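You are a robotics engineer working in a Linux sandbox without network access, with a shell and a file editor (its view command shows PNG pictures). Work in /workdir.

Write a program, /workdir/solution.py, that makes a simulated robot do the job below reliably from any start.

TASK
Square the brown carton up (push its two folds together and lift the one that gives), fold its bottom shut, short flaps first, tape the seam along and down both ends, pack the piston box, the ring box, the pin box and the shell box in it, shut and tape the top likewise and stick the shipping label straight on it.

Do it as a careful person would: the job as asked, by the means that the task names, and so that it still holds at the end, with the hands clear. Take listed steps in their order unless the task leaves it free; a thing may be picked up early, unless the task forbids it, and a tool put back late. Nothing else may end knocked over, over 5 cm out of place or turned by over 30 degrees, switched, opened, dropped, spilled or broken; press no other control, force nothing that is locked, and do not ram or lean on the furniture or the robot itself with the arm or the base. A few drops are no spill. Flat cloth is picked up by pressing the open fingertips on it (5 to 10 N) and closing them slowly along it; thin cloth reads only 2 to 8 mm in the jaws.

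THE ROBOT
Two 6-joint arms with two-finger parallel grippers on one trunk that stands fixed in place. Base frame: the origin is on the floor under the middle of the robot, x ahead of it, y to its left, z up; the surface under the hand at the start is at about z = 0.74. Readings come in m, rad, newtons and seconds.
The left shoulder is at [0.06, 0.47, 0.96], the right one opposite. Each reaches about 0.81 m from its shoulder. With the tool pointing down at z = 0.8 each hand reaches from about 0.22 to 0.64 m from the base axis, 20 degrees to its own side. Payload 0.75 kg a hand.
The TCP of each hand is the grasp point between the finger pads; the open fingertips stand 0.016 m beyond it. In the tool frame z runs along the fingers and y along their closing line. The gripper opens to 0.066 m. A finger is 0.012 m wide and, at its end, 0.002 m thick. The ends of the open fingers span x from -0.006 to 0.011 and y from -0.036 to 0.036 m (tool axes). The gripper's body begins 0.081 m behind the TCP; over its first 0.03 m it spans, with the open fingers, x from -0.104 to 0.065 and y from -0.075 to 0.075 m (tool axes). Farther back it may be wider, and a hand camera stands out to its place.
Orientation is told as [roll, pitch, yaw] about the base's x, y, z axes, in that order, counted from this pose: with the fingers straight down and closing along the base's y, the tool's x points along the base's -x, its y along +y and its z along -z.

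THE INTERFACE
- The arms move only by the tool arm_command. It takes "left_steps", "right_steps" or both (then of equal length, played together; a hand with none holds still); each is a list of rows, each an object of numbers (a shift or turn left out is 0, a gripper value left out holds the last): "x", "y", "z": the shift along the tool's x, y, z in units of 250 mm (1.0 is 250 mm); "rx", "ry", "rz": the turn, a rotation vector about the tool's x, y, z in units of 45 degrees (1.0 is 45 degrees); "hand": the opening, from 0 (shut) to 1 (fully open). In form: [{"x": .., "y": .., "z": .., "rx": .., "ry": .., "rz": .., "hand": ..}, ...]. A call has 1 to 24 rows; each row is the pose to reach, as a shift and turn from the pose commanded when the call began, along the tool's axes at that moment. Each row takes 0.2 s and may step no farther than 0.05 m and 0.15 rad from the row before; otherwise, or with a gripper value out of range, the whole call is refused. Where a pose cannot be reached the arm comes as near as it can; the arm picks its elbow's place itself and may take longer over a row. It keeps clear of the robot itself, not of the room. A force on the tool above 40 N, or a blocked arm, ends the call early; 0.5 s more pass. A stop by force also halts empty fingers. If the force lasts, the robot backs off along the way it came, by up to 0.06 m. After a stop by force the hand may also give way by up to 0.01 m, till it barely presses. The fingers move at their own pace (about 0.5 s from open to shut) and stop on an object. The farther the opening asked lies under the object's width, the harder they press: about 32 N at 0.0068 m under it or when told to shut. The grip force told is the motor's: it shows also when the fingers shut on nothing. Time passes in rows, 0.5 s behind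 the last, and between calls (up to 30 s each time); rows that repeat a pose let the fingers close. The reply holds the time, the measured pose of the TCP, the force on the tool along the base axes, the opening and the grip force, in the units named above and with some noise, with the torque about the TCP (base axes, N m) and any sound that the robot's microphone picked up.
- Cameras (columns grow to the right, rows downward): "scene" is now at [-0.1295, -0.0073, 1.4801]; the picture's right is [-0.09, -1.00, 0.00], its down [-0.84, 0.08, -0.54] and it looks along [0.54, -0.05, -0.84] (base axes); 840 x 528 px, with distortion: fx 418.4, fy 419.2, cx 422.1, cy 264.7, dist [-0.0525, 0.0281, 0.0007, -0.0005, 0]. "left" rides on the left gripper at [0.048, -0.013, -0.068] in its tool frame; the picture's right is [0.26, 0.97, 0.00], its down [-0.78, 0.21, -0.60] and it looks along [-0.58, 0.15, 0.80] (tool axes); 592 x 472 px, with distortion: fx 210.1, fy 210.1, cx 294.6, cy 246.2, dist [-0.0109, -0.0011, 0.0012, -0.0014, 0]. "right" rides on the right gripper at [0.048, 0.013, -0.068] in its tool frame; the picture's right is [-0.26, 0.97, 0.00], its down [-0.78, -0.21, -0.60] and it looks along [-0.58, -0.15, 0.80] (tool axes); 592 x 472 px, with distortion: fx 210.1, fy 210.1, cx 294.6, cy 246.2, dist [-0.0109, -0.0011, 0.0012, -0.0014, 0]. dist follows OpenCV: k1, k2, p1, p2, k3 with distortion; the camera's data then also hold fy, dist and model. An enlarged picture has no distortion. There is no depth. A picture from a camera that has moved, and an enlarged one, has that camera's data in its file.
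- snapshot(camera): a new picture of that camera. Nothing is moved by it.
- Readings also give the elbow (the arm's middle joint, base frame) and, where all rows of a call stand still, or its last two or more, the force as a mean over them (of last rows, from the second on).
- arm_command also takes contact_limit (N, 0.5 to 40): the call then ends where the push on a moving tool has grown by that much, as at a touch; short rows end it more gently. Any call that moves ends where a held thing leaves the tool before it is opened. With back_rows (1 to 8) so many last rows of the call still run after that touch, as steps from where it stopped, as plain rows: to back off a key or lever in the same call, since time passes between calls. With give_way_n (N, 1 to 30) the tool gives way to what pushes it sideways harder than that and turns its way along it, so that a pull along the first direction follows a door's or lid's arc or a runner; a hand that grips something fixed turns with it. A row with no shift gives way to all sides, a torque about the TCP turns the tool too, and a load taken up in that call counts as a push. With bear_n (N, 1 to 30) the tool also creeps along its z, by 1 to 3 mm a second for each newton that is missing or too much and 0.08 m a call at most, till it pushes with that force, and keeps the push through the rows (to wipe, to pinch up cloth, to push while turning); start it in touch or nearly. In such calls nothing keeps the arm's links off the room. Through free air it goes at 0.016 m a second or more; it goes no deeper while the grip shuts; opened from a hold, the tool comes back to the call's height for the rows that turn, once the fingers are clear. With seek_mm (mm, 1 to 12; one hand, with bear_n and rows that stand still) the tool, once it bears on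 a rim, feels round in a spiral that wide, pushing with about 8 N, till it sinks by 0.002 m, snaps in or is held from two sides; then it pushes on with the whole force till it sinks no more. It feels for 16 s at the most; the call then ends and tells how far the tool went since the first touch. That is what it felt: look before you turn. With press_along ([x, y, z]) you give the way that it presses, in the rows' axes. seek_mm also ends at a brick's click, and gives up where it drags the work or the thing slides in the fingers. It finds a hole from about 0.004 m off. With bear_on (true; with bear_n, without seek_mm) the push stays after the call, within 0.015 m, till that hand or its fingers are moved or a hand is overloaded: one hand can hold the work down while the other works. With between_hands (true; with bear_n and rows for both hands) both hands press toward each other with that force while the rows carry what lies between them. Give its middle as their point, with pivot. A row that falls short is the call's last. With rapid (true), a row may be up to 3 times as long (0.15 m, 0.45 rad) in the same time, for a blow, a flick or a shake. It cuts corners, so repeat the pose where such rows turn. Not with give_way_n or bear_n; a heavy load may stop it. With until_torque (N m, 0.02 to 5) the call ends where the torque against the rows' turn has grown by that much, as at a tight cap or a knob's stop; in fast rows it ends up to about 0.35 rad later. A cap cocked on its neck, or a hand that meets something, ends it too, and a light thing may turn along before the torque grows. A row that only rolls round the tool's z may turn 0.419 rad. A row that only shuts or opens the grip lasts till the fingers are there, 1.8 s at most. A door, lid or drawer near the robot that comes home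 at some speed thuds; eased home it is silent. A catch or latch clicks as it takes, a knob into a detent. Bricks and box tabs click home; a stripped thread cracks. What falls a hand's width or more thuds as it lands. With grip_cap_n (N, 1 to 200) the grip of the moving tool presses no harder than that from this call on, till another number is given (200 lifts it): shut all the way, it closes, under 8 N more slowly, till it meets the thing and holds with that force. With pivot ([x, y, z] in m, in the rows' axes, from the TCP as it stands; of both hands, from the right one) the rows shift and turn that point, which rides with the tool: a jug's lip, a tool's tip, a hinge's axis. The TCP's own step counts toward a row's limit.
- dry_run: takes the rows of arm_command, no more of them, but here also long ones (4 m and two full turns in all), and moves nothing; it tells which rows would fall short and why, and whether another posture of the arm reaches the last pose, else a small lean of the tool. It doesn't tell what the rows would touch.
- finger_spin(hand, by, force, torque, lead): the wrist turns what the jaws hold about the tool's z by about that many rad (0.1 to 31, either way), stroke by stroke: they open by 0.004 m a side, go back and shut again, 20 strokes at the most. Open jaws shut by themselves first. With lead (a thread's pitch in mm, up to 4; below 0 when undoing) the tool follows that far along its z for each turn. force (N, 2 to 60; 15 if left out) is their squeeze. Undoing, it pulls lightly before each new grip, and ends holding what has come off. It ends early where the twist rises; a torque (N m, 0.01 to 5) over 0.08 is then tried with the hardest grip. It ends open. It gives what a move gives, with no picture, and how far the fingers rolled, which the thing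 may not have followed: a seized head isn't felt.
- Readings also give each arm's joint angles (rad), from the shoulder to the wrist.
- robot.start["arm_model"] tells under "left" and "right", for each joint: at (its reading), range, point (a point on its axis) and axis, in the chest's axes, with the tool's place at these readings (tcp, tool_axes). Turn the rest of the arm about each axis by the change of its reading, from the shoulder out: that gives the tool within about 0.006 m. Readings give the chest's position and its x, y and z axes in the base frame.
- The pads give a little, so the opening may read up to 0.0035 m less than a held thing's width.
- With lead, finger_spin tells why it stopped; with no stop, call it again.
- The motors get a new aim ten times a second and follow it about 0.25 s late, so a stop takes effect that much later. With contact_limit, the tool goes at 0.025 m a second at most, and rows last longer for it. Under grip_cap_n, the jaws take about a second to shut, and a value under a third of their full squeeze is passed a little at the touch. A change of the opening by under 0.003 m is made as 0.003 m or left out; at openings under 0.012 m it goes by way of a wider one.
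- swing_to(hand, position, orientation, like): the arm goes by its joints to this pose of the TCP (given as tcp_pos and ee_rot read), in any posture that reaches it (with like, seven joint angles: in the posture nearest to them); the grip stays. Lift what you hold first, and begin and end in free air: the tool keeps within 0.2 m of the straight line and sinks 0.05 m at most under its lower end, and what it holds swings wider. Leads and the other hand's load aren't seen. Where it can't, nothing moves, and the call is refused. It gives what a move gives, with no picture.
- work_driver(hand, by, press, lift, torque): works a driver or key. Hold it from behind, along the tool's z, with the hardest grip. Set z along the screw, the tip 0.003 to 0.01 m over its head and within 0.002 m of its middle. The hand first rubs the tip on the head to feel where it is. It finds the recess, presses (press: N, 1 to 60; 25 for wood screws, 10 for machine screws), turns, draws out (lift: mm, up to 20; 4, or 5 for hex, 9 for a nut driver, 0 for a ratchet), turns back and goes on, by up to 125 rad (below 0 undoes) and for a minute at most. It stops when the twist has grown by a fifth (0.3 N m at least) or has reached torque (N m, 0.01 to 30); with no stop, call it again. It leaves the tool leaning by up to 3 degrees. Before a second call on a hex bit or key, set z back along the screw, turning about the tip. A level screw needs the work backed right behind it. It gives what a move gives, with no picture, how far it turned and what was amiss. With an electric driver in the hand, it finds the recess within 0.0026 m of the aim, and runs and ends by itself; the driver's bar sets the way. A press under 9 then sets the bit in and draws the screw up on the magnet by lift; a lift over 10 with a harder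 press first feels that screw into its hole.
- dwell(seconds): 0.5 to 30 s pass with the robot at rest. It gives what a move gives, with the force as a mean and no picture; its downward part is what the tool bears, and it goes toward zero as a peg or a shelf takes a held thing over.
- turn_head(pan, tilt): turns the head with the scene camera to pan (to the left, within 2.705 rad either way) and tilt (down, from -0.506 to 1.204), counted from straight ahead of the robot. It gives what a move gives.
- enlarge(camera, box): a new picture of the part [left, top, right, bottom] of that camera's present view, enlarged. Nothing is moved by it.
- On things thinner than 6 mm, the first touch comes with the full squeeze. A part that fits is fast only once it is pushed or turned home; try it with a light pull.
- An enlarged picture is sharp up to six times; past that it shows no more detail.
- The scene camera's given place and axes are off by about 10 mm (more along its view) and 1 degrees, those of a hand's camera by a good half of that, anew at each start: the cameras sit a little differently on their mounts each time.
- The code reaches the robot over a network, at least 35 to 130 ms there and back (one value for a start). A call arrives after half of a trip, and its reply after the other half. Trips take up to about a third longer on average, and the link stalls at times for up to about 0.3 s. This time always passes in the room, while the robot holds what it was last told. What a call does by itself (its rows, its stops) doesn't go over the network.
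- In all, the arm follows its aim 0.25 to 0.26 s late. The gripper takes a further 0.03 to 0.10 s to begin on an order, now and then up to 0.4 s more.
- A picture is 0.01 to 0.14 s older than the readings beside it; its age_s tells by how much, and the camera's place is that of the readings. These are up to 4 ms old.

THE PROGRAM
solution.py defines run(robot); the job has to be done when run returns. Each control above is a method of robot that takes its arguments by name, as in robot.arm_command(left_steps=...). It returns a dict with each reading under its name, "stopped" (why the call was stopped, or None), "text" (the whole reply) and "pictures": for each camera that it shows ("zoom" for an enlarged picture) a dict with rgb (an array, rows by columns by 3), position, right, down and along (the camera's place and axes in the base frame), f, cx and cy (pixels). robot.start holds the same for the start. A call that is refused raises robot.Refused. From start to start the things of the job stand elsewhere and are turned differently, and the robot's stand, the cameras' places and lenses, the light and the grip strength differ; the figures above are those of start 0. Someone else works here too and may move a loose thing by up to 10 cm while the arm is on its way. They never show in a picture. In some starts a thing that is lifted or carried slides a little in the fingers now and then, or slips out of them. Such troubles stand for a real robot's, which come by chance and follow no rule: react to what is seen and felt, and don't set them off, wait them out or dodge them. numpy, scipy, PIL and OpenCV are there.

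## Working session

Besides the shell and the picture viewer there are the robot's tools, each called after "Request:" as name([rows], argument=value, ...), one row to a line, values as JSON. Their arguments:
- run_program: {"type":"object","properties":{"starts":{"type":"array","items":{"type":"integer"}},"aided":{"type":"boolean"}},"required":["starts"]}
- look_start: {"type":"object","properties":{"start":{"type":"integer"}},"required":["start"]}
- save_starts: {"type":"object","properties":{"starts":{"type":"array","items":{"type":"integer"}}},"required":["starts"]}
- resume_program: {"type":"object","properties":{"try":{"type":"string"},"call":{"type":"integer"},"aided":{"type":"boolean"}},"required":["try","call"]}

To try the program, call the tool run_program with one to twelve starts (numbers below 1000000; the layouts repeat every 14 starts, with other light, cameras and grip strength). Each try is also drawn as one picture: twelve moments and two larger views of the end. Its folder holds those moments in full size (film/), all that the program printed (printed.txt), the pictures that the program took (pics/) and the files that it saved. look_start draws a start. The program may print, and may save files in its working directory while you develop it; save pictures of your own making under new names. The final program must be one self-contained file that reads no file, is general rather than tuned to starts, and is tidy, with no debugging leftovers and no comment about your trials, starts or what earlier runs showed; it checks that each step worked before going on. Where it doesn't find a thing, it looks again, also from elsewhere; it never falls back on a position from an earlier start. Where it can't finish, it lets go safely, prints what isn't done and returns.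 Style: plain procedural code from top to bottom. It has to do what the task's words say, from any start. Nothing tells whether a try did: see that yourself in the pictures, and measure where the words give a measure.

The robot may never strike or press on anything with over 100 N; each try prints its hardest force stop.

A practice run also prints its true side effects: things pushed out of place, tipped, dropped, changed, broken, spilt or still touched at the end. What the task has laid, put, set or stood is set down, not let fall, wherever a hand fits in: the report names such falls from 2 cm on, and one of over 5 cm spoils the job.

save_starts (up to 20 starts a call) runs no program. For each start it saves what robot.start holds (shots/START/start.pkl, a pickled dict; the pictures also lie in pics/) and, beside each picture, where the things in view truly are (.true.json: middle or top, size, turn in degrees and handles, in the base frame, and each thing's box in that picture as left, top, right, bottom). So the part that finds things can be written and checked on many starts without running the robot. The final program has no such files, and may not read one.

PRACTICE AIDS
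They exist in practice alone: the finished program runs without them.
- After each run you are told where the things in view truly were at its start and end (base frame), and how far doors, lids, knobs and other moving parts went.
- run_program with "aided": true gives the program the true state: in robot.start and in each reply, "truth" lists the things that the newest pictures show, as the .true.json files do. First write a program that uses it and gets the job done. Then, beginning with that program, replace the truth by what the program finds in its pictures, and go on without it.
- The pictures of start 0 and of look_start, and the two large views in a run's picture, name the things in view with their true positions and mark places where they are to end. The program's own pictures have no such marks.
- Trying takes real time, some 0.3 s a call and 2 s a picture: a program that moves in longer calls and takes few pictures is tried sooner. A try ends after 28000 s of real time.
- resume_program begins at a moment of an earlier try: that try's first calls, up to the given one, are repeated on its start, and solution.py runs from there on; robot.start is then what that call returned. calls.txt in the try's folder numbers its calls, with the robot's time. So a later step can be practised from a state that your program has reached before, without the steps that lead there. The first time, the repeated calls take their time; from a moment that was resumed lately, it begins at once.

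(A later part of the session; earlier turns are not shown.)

```bash
cd /workdir && cat src/b_vision.py
```

```text
# ---------------------------------------------------------------- seeing

def tints(rgb, camera):
    """Red and blue against green, and brightness, as logarithms counted from the colour of the green mat."""
    c = np.log(cv2.GaussianBlur(rgb.astype(np.float32), (0, 0), 0.6) + 8)
    t = np.dstack([c[..., 0] - c[..., 1], c[..., 2] - c[..., 1], c[..., 1]])
    mat = (np.abs(t[..., 0] + 0.17) < 0.09) & (np.abs(t[..., 1] + 0.1) < 0.12) & (t[..., 2] > 4.2)
    if mat.mean() > 0.03:
        S['mat tint'][camera] = np.median(t[mat], axis=0)
    return (t - S['mat tint'].get(camera, (-0.17, -0.1, 4.9))).transpose(2, 0, 1)


def digest(picture, camera):
    """A picture's lens, its camera's true pose and its masks of colours."""
    left, _, right = np.linalg.svd(np.c_[picture['right'], picture['down'], picture['along']])
    given = pose(picture['position'], left @ right)
    arm = measured(camera) @ inv(forward(camera, read_joints(camera))) if camera in HANDS else np.eye(4)
    red, blue, light = tints(picture['rgb'], camera)
    pale = (np.abs(red - 0.17) < 0.12) & (np.abs(blue - 0.09) < 0.14) & (light > -0.2)
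    return dict(
        camera=camera, pose=arm @ given @ S['mount'][camera], dist=np.array(picture.get('dist', np.zeros(5)), float),
        K=np.array([[picture['f'], 0, picture['cx']], [0, picture.get('fy', picture['f']), picture['cy']], [0, 0, 1.0]]),
        light=light, foreign=np.maximum(np.hypot(red, blue) / 0.44, np.maximum(-light / 1.1, light / 0.9)),
        mat=(np.abs(red) < 0.08) & (np.abs(blue) < 0.08) & (light > -0.55) & (light < 0.45),
        brown=(red > 0.27) & (red < 0.5) & (blue < np.where(light < -0.8, -0.03, -0.1)) & (blue > -0.42) & (light > -1.9),
        orange=(red > 0.44) & (red < 0.85) & (blue < -0.42) & (light > -1.0),
        yellow=(red > 0.1) & (red < 0.44) & (blue < -0.48) & (light > -0.4),
        warm=red - blue > np.where(light > 0.15, 0.24, 0.45), vivid=red - blue > 0.58,
        pink=(red > 0.55) & (blue > -0.4), red=(red > 0.8) & (blue > -0.4),
        blue=(blue > 0.35) & (red < 0.05), green=(red < -0.16) & (blue < 0.05),
        pale=pale, white=pale & (light > 0.3), dark=light < -0.55)


def look(camera='scene'):
    return digest(call('snapshot', camera=camera)['pictures'][camera], camera)


def look_closely(view, point, radius):
    """An enlarged picture, from the view's camera, of what lies within the radius of a point."""
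    centre = pixels(view, [point])[0]
    half = vec(1.3, 1) * max(radius * view['K'][0, 0] / np.linalg.norm(point - view['pose'][:3, 3]), 40)
    box = np.clip([centre - half, centre + half], 0, np.subtract(view['mat'].shape[::-1], 1)).astype(int)
    if (box[1] - box[0]).min() < 20:
        return view
    return digest(call('enlarge', camera=view['camera'], box=box.ravel().tolist())['pictures']['zoom'], view['camera'])


def search(name, finder, *args):
    """Look for a thing with the head, then with the head turned, then from above with each idle hand."""
    found = finder(look(), *args)
    for pan in (0.35, -0.35):
        if found is None:
            call('turn_head', pan=pan, tilt=0.9)
            found = finder(look(), *args)
            call('turn_head', pan=0.0, tilt=0.8)
    for hand in HANDS:
        if found is None and parked(hand):
            goto({hand: [pose((0.5, -0.2 * SIDE[hand], 1.08), rot('y', -25) @ DOWN @ rot('z', 180))]})
            found = finder(look(hand), *args)
            park(hand)
    if found is None:
        raise Trouble('the %s is not in sight' % name)
    return found


def pixels(view, points):
    local = apply(inv(view['pose']), points)
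    local[:, 2] = np.maximum(local[:, 2], 0.3 * np.linalg.norm(local[:, :2], axis=1) + 1e-6)
    return cv2.projectPoints(local, np.zeros(3), np.zeros(3), view['K'], view['dist'])[0][:, 0]


def rays(view, uv):
    """Unit directions, in the camera's axes, through these pixels."""
    if not len(uv):
        return np.zeros((0, 3))
    flat = cv2.undistortPoints(np.array(uv, float).reshape(-1, 1, 2), view['K'], view['dist'])[:, 0]
    return np.c_[flat, np.ones(len(flat))] / np.sqrt(1 + (flat ** 2).sum(1))[:, None]


def on_level(view, uv, height):
    """Where these pixels lie if they show something at this height over the table."""
    way, eye = rays(view, uv) @ view['pose'][:3, :3].T, view['pose'][:3, 3]
    return eye + way * ((TABLE + height - eye[2]) / np.minimum(way[:, 2], -0.01))[:, None]


def grown(mask, n):
    return cv2.dilate(mask.astype(np.uint8), np.ones((2 * n + 1, 2 * n + 1), np.uint8)) > 0


def shrunk(mask, n):
    return ~grown(~mask, n)


def coords(mask):
    return np.argwhere(mask)[:, ::-1]


def blobs(mask, least=20):
    """The connected parts of a mask, largest first."""
    _, labels, stats, _ = cv2.connectedComponentsWithStats(mask.astype(np.uint8))
    areas = stats[1:, cv2.CC_STAT_AREA]
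    return [labels == i + 1 for i in np.argsort(-areas)[:12] if areas[i] >= least]


def outline(view, mask, count=250):
    """Rays to the border between the mat and the thing that the mask shows."""
    n = 3 if view['K'][0, 0] < 500 else 5
    wanted = grown(shrunk(view['mat'], 1), n + 1) & grown(mask, n)
    level, points = view['foreign'] - 0.5, []
    for a, b, way in ((level[:, :-1], level[:, 1:], (1, 0)), (level[:-1], level[1:], (0, 1))):
        i, j = np.nonzero((a * b < 0) & wanted[:a.shape[0], :a.shape[1]])
        points.append(np.c_[j, i] + np.outer(a[i, j] / (a[i, j] - b[i, j]), way))
    points = np.vstack(points)
    return rays(view, points[::len(points) // count + 1])


def skyline(view, mask, count=60):
    """Rays to the border between the thing that the mask shows and something white behind it."""
    points = coords(grown(mask, 1) & ~mask & grown(shrunk(view['white'] & ~grown(mask, 2), 1), 4))
    return rays(view, points[::max(6, len(points) // count + 1)])


def rim(view, mask, near, count=250):
    """Rays to a mask's border within an area, except where the black fingers or the picture's edge cut it off."""
    hidden = grown(shrunk(view['dark'] & ~mask, 2), 5)
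    hidden[:3], hidden[-3:], hidden[:, :3], hidden[:, -3:] = True, True, True, True
    points = coords(mask & ~shrunk(mask, 1) & near & ~hidden)
    return rays(view, points[::len(points) // count + 1])


def plugged(mask):
    """The mask without its holes."""
    borders = cv2.findContours(mask.astype(np.uint8), cv2.RETR_EXTERNAL, cv2.CHAIN_APPROX_SIMPLE)[0]
    return cv2.drawContours(np.zeros(mask.shape, np.uint8), borders, -1, 1, -1) > 0


def filled(mask):
    hull = cv2.convexHull(coords(mask).astype(np.int32))
    return cv2.fillConvexPoly(np.zeros(mask.shape, np.uint8), hull, 1) > 0


def area_of(view, mask, place):
    return mask.sum() * (np.linalg.norm(place - view['pose'][:3, 3]) / view['K'][0, 0]) ** 2


def block(T, low, high):
    return apply(T, list(itertools.product(*zip(low, high))))


def disc(T, centre, radius, width):
    return apply(T, [(centre[0] + radius * cos(a), centre[1] + radius * sin(a), z)
                     for a in range(0, 360, 15) for z in (-width / 2, width / 2)])


def drawn(view, parts):
    """The mask that these convex parts would fill in a picture."""
    mask = np.zeros(view['mat'].shape, np.uint8)
    for part in parts:
        cv2.fillConvexPoly(mask, cv2.convexHull(np.clip(pixels(view, part), -5000, 5000).round().astype(np.int32)), 1)
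    return mask > 0


def agreement(view, mask, parts):
    """How well the parts cover the mask and nothing of the mat or of white things beside it, from 0 to 1."""
    model = drawn(view, parts)
    hit = (model & mask).sum()
    return hit / max(1, hit + (mask & ~model).sum() + (model & (view['mat'] | view['white'] & ~mask)).sum())


def nearest_edges(directions, parts):
    """For each ray, the two corners of the nearest edge in the outline of convex parts given in the camera's axes."""
    facing = axes(np.vstack(parts).mean(0), x=(1, 0, 0))
    least, pairs, first = np.full(len(directions), np.inf), np.zeros((len(directions), 2), int), 0
    for part in parts:
        flat = part @ facing
        a = cv2.convexHull((flat[:, :2] / flat[:, 2:]).astype(np.float32), returnPoints=False)[:, 0]
        b = np.roll(a, -1)
        normals = np.cross(part[b], part[a])
        outside = directions @ (normals / (np.linalg.norm(normals, axis=1)[:, None] + 1e-12)).T
        better = outside.max(1) < least
        least[better] = outside.max(1)[better]
        pairs[better] = first + np.c_[a, b][outside.argmax(1)[better]]
        first += len(part)
    return pairs


def fit(outlines, model, start, spread, reach=0.03):
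    """Fit a model's numbers to outlines. model(numbers) gives convex parts and a camera pose for each outline.

    Returns the numbers and the share of the outlines' points that lie on the model's outline."""
    start, spread = np.array(start, float), np.array(spread, float)

    def misses(x, pairs):
        parts, cameras = model(start + x * spread)
        corners, found = np.vstack(parts), []
        for directions, T, pair in zip(outlines, cameras, pairs):
            local = apply(inv(T), corners)
            normals = np.cross(local[pair[:, 1]], local[pair[:, 0]])
            found.append((normals * directions).sum(1) / (np.linalg.norm(normals, axis=1) + 1e-12)
                         * np.linalg.norm(local.mean(0)))
        return np.concatenate(found)

    x = np.zeros(len(start))
    for scale in np.geomspace(reach, 0.001, 4 + int(2.5 * np.log(reach / 0.001))):
        parts, cameras = model(start + x * spread)
        pairs = [nearest_edges(directions, [apply(inv(T), part) for part in parts])
                 for directions, T in zip(outlines, cameras)]
        miss = misses(x, pairs)
        weight = 1 / (1 + (miss / scale / 2) ** 2) / max(0.003, scale)
        slope = np.array([(misses(x + d, pairs) - miss) * weight / 1e-3 for d in 1e-3 * np.eye(len(x))]).T
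        x -= np.linalg.solve(slope.T @ slope + np.eye(len(x)), slope.T @ (miss * weight) + x)
    return start + x * spread, np.mean(np.abs(misses(x, pairs)) < 0.0025)


def best_fit(view, mask, model, starts, spread, reach=0.02):
    """Fit parts to one picture from several starts. Returns the best numbers and their quality from 0 to 1."""
    directions = outline(view, mask)
    if S['label hold'] is None:
        directions = np.vstack([directions, skyline(view, mask)])
    if len(directions) < 25:
        return None, 0.0
    best = (None, 0.0)
    for start in starts:
        numbers, share = fit([directions], lambda x: (model(x), [view['pose']]), start, spread, reach)
        quality = share * agreement(view, mask, model(numbers))
        if quality > best[1]:
            best = (numbers, quality)
        if quality > 0.8:
            break
    return best


def centred(view, mask, model, start, height):
    """The start numbers, shifted in x and y so that the model's silhouette has the mask's middle."""
    start = np.array(start, float)
    middle = on_level(view, [coords(mask).mean(0)], height)[0]
    start[:2] += (middle - np.vstack(model(start)).mean(0))[:2]
    own = coords(drawn(view, model(start)))
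    if len(own):
        start[:2] += (middle - on_level(view, [own.mean(0)], height)[0])[:2]
    return start


def on_mat(point):
    """How far inside the border of the bench's mat a point lies."""
    return cv2.pointPolygonTest(S['mat'], (float(point[0]), float(point[1])), True)


# ---------------------------------------------------------------- the things

LENGTH, WIDTH, CARD, FLAP = 0.21, 0.15, 0.0037, 0.0762
LONG_WALL, SHORT_WALL = 0.101, 0.094
ON_FLAPS, ON_BOTTOM = LONG_WALL + FLAP, LONG_WALL + CARD
BOXES = {'piston box': ('blue', (0.054, 0.054, 0.052)), 'ring box': ('red', (0.056, 0.056, 0.020)),
         'pin box': ('green', (0.056, 0.028, 0.024)), 'shell box': ('yellow', (0.050, 0.040, 0.028))}
BOX_LABEL = (0.72, 0.88)
ROLLER = vec(0.235, -0.0335, 0)
ROLL, ROLL_RADIUS, GUN_HEIGHT = vec(0.125, 0.0245, 0), 0.055, 0.029
LYING_SPREAD = (0.03, 0.03, 0.0005, 0.002, 0.002, 0.2)
HEAD_SPREAD = np.repeat((0.012, 0.017), 3)
LABEL_SIZE, BITE, FEEDER_HEIGHT = (0.114, 0.076), 0.015, 0.075
FROM_JAWS, FROM_FEEDER = (0.75, 0.27, 0.1), (0.0, 0.6, 0.4)


def carton_parts(T, shear=90, upper=(0, 0, 0, 0), lower=(0, 0, 0, 0)):
    """Walls and flaps of the carton. T is the middle of the tube, z along it; the flaps' angles count inward."""
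    side = WIDTH * vec(cos(shear), sin(shear), 0)
    hinges = [vec(x * LENGTH / 2, 0, 0) + y * side / 2 for x, y in ((-1, -1), (1, -1), (1, 1), (-1, 1))]
    parts = []
    for k in range(4):
        length, half = ((LENGTH, LONG_WALL / 2), (WIDTH, SHORT_WALL / 2))[k % 2]
        wall = T @ pose(hinges[k], axes((0, 0, 1), x=hinges[(k + 1) % 4] - hinges[k]))
        parts.append(block(wall, (-0.001, -CARD, -half), (length + 0.001, 0, half)))
        for way, angle in ((1, upper[k]), (-1, lower[k])):
            hinge = wall @ pose((0, 0, way * half), rot('x', -way * angle))
            parts.append(block(hinge, (0.0027, -CARD, 0), (length - 0.0027, 0, way * FLAP)))
    return parts


def lying(x, y, yaw, shear):
    """The middle of the tube when it lies on the long wall whose middle is at x, y."""
    return spot(x, y, yaw, CARD) @ pose(R=rot('x', 90)) @ pose(WIDTH / 2 * vec(cos(shear), sin(shear), 0))


def flat_parts(x):
    return carton_parts(lying(*x[:3], 2), 2)


def carton_mask(view):
    """The largest patch of card over the mat, with the tape on it, or None."""
    brown, either = shrunk(view['brown'], 1), shrunk(view['brown'] | view['orange'], 1)
    for patch in blobs(grown(either, 4), 1500):
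        cards = blobs(patch & brown, patch.sum() // 40)
        if cards:
            mask = plugged(filled(np.any(cards, axis=0)) & either) & ~view['mat']
            middle = on_level(view, [coords(mask).mean(0)], 0.05)[0]
            if on_mat(middle) > 0 and area_of(view, mask, middle) > 0.012:
                return mask
    return None


def carton_view(view):
    """An enlarged picture of the carton and its mask in that, or None."""
    mask = carton_mask(view)
    if mask is not None:
        view = look_closely(view, on_level(view, [coords(mask).mean(0)], 0.05)[0], 0.24)
        mask = carton_mask(view)
    return view, mask


def find_flat(view, doubt=0.01):
    """Where the flat carton lies: x, y and yaw of its lowest wall. The slits show which way round it is.

    The doubt is 1 as long as the camera has not been calibrated."""
    view, mask = carton_view(view)
    if mask is None:
        return None

    def as_seen(x, parts):
        return [apply(view['pose'] @ inv(view['pose'] @ nudge(x[3:])), part) for part in parts]

    corners = cv2.boxPoints(cv2.minAreaRect(on_level(view, coords(mask)[::7], 0.01)[:, :2].astype(np.float32)))
    yaw = heading(max(corners[1] - corners[0], corners[2] - corners[1], key=np.linalg.norm))
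    best = (0.0, None)
    for turn in (yaw, yaw + 180):
        start = np.r_[centred(view, mask, flat_parts, (0, 0, wrap(turn)), 0.01), np.zeros(6)]
        x, quality = best_fit(view, mask, lambda x: as_seen(x, flat_parts(x)), [start], np.r_[0.05, 0.05, 10, doubt * HEAD_SPREAD])
        if quality > 0.6:
            slits = [block(spot(*x[:3]), (0.042, s * 0.06, 0.012), (0.048, s * 0.12, 0.012)) for s in (-1, 1)]
            slits = drawn(view, as_seen(x, slits))
            score = quality + (slits & view['dark']).sum() / max(1, slits.sum())
            if score > best[0]:
                best = (score, x[:3])
    return best[1]


def find_lying(view):
    """Where the opened tube lies: x, y and yaw of its lowest wall, and the angle of its corners."""
    view, mask = carton_view(view)
    if mask is None:
        return None

    def model(x):
        return carton_parts(lying(*x), x[3])

    starts = [centred(view, mask, model, (0, 0, yaw, shear), 0.05) for yaw in (-90, -60, -120) for shear in (85, 45)]
    x, quality = best_fit(view, mask, model, starts, (0.05, 0.05, 15, 25), 0.04)
    return x if quality > 0.6 else None


def find_standing(view, H, C, guesses):
    """The standing carton's frame, the angles of its upper flaps and that of its corners, from guesses at them."""
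    view, mask = carton_view(view)
    if mask is None:
        return None

    def model(x):
        return carton_parts(spot(*x[:3], H - LONG_WALL / 2), x[3], x[4:], [0 if H == ON_FLAPS else 90] * 4)

    starts = [np.r_[C[:2, 3], heading(C[:3, 0]), 90, flaps] for flaps in guesses]
    starts = starts[:1] + [centred(view, mask, model, start + turn * np.eye(8)[2], H / 2)
                           for turn in (0, 30, -30, 60, -60, 90) for start in starts]
    x, quality = best_fit(view, mask, model, starts, (0.05, 0.05, 15, 10, 12, 8, 12, 8), 0.03)
    return (spot(*x[:3]), x[4:], x[3]) if quality > 0.55 else None


def box_patches(view, name):
    """Patches of this box's colour with the white labels on them, and their places."""
    colour, size = BOXES[name]
    pixel = (view['pose'][2, 3] - TABLE) / view['K'][0, 0]
    join = int(0.004 / pixel) + 1
    labels = cv2.connectedComponents(view['white'].astype(np.uint8))[1]
    found = []
    for patch in blobs(grown(view[colour], join)):
        white = np.isin(labels, labels[patch & view['white']])
        place = on_level(view, [coords(patch).mean(0)], size[2] / 2)[0]
        merged = area_of(view, white, place) > 0.005
        if white.any():
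            mask = filled(patch & view[colour] | white & ~merged) & ~view['mat']
            place = on_level(view, [coords(mask).mean(0)], size[2] / 2)[0] if mask.any() else place
            if on_mat(place) > -0.03 and 0.0005 < area_of(view, mask, place) < 0.012:
                found.append((merged, mask, place))
    return [item[1:] for item in sorted(found, key=lambda item: item[0])]


def fit_box(view, name, around, radius):
    """The box near this place as a solid, whichever face it lies on, or None."""
    size = np.array(BOXES[name][1])
    for mask, place in box_patches(view, name):
        if np.linalg.norm((place - around)[:2]) < radius:
            best = (0.35, None)
            for half in (size / 2, size[[0, 2, 1]] / 2, size[[1, 2, 0]] / 2):
                x, quality = best_fit(view, mask, lambda x: [block(spot(*x, half[2]), -half, half)],
                                      [(*place[:2], yaw) for yaw in range(0, 180, 30)], (0.03, 0.03, 60), 0.008)
                if quality > best[0] + (0.1 if best[1] else 0):
                    best = (quality, (spot(*x, half[2]), half))
                if best[0] > 0.7:
                    break
            if best[1]:
                return best[1]
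    return None


def box_from_above(view, name, B, half):
    """The pose of a box that is about at B, from the label on its top; None if that isn't there."""
    face = drawn(view, [block(B, half * (-1, -1, 1), half)])
    coloured = view[BOXES[name][0]] & grown(drawn(view, [block(B, -half, half)]), 25)
    if not (face & view['pale']).any() or not coloured.any():
        return None
    bright = view['pale'] & (view['light'] > np.percentile(view['light'][face & view['pale']], 80) - 0.45)
    for area in (grown(face, 25), filled(coloured)):
        for patch in sorted(blobs(grown(bright & area, 2)), key=lambda patch: (patch & face).sum())[-1:]:
            points = on_level(view, coords(patch & bright & area), 2 * half[2])
            centre, size, angle = cv2.minAreaRect(points[:, :2].astype(np.float32))
            turn = wrap(angle - heading(B[:3, 0]), 180)
            share = np.sort((size if abs(turn) < 45 else size[::-1]) / (2 * half[:2]))
            if np.abs(share - BOX_LABEL).max() < 0.09:
                return pose((*centre, B[2, 3]), rot('z', wrap(turn, 90)) @ B[:3, :3])
    return None


def find_box(view, name):
    for _, place in box_patches(view, name):
        solid = fit_box(look_closely(view, place, 0.07), name, place, 0.04)
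        if solid:
            return solid
    return None


def gun_parts(G):
    """The handle, the roll, the roller and the tape between the two."""
    strip = apply(G, [(x, y, z) for x, y in ((0.166, 0.061), (0.244, -0.0255), (0.243, -0.0265)) for z in (-0.024, 0.024)])
    return [block(G, (-0.06, -0.01, -0.015), (0.06, 0.01, 0.015)), disc(G, ROLL, ROLL_RADIUS, 0.048),
            disc(G, ROLLER, 0.012, 0.048), strip]


def gun_solids(G):
    return [(G, vec(0.06, 0.01, 0.015)), (G @ pose(ROLL), vec(0.055, 0.055, 0.026)),
            (G @ pose((0.21, -0.02, 0)), vec(0.04, 0.03, 0.026))]


def fit_gun(view, G, spread, reach=0.02):
    """The gun's pose from its outline in a picture, starting at G; None if they don't agree."""
    size = reach * view['K'][0, 0] / np.linalg.norm(apply(G, ROLL) - view['pose'][:3, 3])
    best = (0.55, None)
    for mask in (view['warm'], view['vivid']):
        directions = rim(view, shrunk(grown(shrunk(mask, 1), 3), 2), grown(drawn(view, gun_parts(G)), int(size)))
        if len(directions) >= 40 and best[0] < 0.7:
            x, share = fit([directions], lambda x: (gun_parts(G @ nudge(x)), [view['pose']]), np.zeros(6), spread, reach)
            if share > best[0]:
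                best = (share, G @ nudge(x))
    return best[1]


def handles(view):
    """Poses at which a lying gun would have a long red patch for its handle, each with the red seen at its hub."""
    for patch in blobs(shrunk(view['red'], 1), 40):
        centre, size, angle = cv2.minAreaRect(on_level(view, coords(patch), GUN_HEIGHT)[:, :2].astype(np.float32))
        if 0.085 < max(size) < 0.17 and min(size) < 0.055 and on_mat(centre) > -0.06:
            for turn in (0, 180):
                G = spot(*centre, angle + 90 * (size[0] < size[1]) + turn, GUN_HEIGHT)
                hub = drawn(view, [disc(raised(G, 0.024), ROLL, 0.04, 0.001)])
                yield G, (hub & view['pink']).sum() / max(1, hub.sum())


def find_gun(view):
    """The pose of the tape gun that lies on the bench: first from its handle, then from its outline."""
    for G, hub in sorted(handles(view), key=lambda option: -option[1]):
        if hub > 0.1:
            G = fit_gun(look_closely(view, apply(G, (0.09, 0, 0)), 0.19), G, LYING_SPREAD, 0.02)
            if G is not None:
                return G
    return None


def white_sheets(view):
    """White patches with their print filled in and without thin glints that touch them."""
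    solid, n = plugged(view['white']), int(view['K'][0, 0] / 400) + 1
    return blobs(grown(shrunk(solid, n), n + 1) & solid, 150)


def label_places(view):
    """Poses of white sheets of about the label's size at the feeder's height, with x toward the robot; the best first."""
    found = []
    for patch in white_sheets(view):
        centre, size, angle = cv2.minAreaRect(on_level(view, coords(patch), FEEDER_HEIGHT)[:, :2].astype(np.float32))
        misfit = np.abs(np.subtract(sorted(size)[::-1], LABEL_SIZE)).max()
        if on_mat(centre) > 0.02 and misfit < 0.03:
            found.append((misfit, *centre, wrap(angle + 90 * (size[0] < size[1]), 180) + 180))
    return [spot(*item[1:], FEEDER_HEIGHT) for item in sorted(found)]


def label_thirds(L, droop, bends):
    """The frames at which the thirds of a label begin that hangs in a curve from its -x end, and that of its free end."""
    frames = [L @ pose((BITE - LABEL_SIZE[0] / 2, 0, 0), rot('y', bends[0] * droop)) @ pose((-BITE, 0, 0))]
    for bend in (*bends[1:], 0):
        frames.append(frames[-1] @ pose((LABEL_SIZE[0] / 3, 0, 0), rot('y', bend * droop)))
    return frames


def fit_label(view, L, droop, bends=FROM_JAWS):
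    """The pose of the label and how far it droops, from its outline and guesses at both; None if it isn't there."""
    def parts(x):
        return [block(T, (0, -LABEL_SIZE[1] / 2, 0), (LABEL_SIZE[0] / 3, LABEL_SIZE[1] / 2, 0.0002))
                for T in label_thirds(L @ nudge(x), x[6], bends)[:3]]

    start = vec(0, 0, 0, 0, 0, 0, droop)
    near = grown(drawn(view, parts(start)), 5)
    sheets = [sheet for sheet in white_sheets(view) if (sheet & near).sum() > 0.3 * near.sum()]
    if not sheets:
        return None
    x, share = fit([rim(view, sheets[0], sheets[0])], lambda x: (parts(x), [view['pose']]), start,
                   (0.01, 0.01, 0.0005, 0.01, 0.001, 0.2, 6), 0.015)
    return (L @ nudge(x), x[6]) if share > 0.7 else None


def find_label(view):
    """The pose of a level label that has its free end where the one on the feeder has it."""
    for L in label_places(view):
        closer = look_closely(view, L[:3, 3], 0.1)
        seen = fit_label(dict(closer, dark=np.zeros_like(closer['dark'])), L, 0, FROM_FEEDER)
        if seen is not None:
            end = label_thirds(*seen, FROM_FEEDER)[-1]
            return pose(end[:3, 3], rot('z', heading(-end[:3, 0]))) @ pose((LABEL_SIZE[0] / 2, 0, 0))
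    return None


def feeder_solids(L):
    return [(L @ pose((0.026, 0, -FEEDER_HEIGHT / 2)), vec(0.06, 0.06, FEEDER_HEIGHT / 2)), (L, vec(0.057, 0.038, 0.002))]


# ---------------------------------------------------------------- calibration

def viewpoints(hand, target, count):
    """Postures, as unlike as can be, from which the hand's camera looks at the target, in a short order."""
    options = []
    for bearing, tilt, roll, distance, wrist in itertools.product(
            range(0, 360, 45), (10, 30, 50), range(0, 360, 45), (0.19, 0.25), (1, -1)):
        R = rot('z', heading(target - shoulder(hand)) + bearing) @ rot('y', -tilt) @ DOWN @ rot('z', roll)
        T = pose(target - R[:, 2] * distance, R)
        q = solve(hand, T, wrist)
        if q is not None and np.abs(JOINT_RANGE - q[:, None]).min() > 0.2 and abs(q[4]) > 0.3 and T[2, 3] > 0.89 \
                and np.all(q > JOINT_RANGE[:, 0]) and np.all(q < JOINT_RANGE[:, 1]) and clearance([T], OPEN) > 0.04:
            options.append(q)
    if len(options) < count:
        raise Trouble('the carton lies too far from the %s arm' % hand)
    weighted, picked = np.array(options) * (3, 2, 2, 1, 1.5, 0.5), [0]
    while len(picked) < count:
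        picked.append(np.linalg.norm(weighted[:, None] - weighted[picked], axis=2).min(1).argmax())
    order = [S['q'][hand]]
    while picked:
        nearest = min(picked, key=lambda i: np.abs(options[i] - order[-1]).max())
        picked.remove(nearest)
        order.append(options[nearest])
    return order[1:]


def find_mat():
    view = look()
    points = on_level(view, coords(blobs(shrunk(view['mat'], 1))[0]), 0)
    S['mat'] = cv2.convexHull(points[:, :2].astype(np.float32))


def calibrate():
    """Find the joints' offsets and the cameras' true mounts from many views of the flat carton."""
    before = search('carton', find_flat, 1)
    target = apply(spot(*before), (WIDTH / 2, 0, 0))
    shots = []
    for hand in HANDS:
        for q in viewpoints(hand, target, 8):
            swing({hand: route(hand, q)}, grips={hand: OPEN})
            call('dwell', seconds=0.5)
            view = look(hand)
            shots.append((hand, joints(hand), inv(measured(hand)) @ view['pose'],
                          outline(view, grown(shrunk(view['brown'], 2), 2))))
        park(hand)
    if np.abs((search('carton', find_flat, 1) - before) / (0.005, 0.005, 1)).max() > 1:
        raise Trouble('the carton was moved')
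    view, mask = carton_view(look())

    def model(x):
        arms = dict(zip(HANDS, x[9:].reshape(2, 12)))
        return flat_parts(x), [view['pose'] @ nudge(x[3:9])] + [
            forward(hand, q + arms[hand][:6]) @ mount @ nudge(arms[hand][6:]) for hand, q, mount, _ in shots]

    spread = [0.05, 0.05, 10, *HEAD_SPREAD] + 2 * ([0.025] * 5 + [0.05] + [0.005] * 3 + [0.01] * 3)
    x, share = fit([outline(view, mask)] + [shot[3] for shot in shots], model,
                   np.r_[before, np.zeros(30)], spread, 0.05)
    if share < 0.7:
        raise Trouble('the views of the carton do not agree')
    S['mount']['scene'] = S['mount']['scene'] @ nudge(x[3:9])
    for hand, arm in zip(HANDS, x[9:].reshape(2, 12)):
        S['offset'][hand] = S['offset'][hand] + arm[:6]
        S['mount'][hand] = S['mount'][hand] @ nudge(arm[6:])
        S['q'][hand] = S['q'][hand] + arm[:6]
        S['aim'][hand] = forward(hand, S['q'][hand])
    find_mat()


def wake(robot):
    S.update(robot=robot, now=robot.start, heard='', sent={}, aim={}, q={}, load=dict.fromkeys(HANDS, NO_LOAD),
             way=dict.fromkeys(HANDS, np.zeros(6)), offset=dict.fromkeys(HANDS, np.zeros(6)),
             mount=dict.fromkeys(HANDS + ('scene',), np.eye(4)), things={}, held=None, dropped=set(), alarms=0)
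    S.update({'label hold': None, 'mat tint': {}})
    halted()
    call('turn_head', pan=0.0, tilt=0.8)
    for hand in HANDS:
        anchor(hand)
    park()
    find_mat()
```

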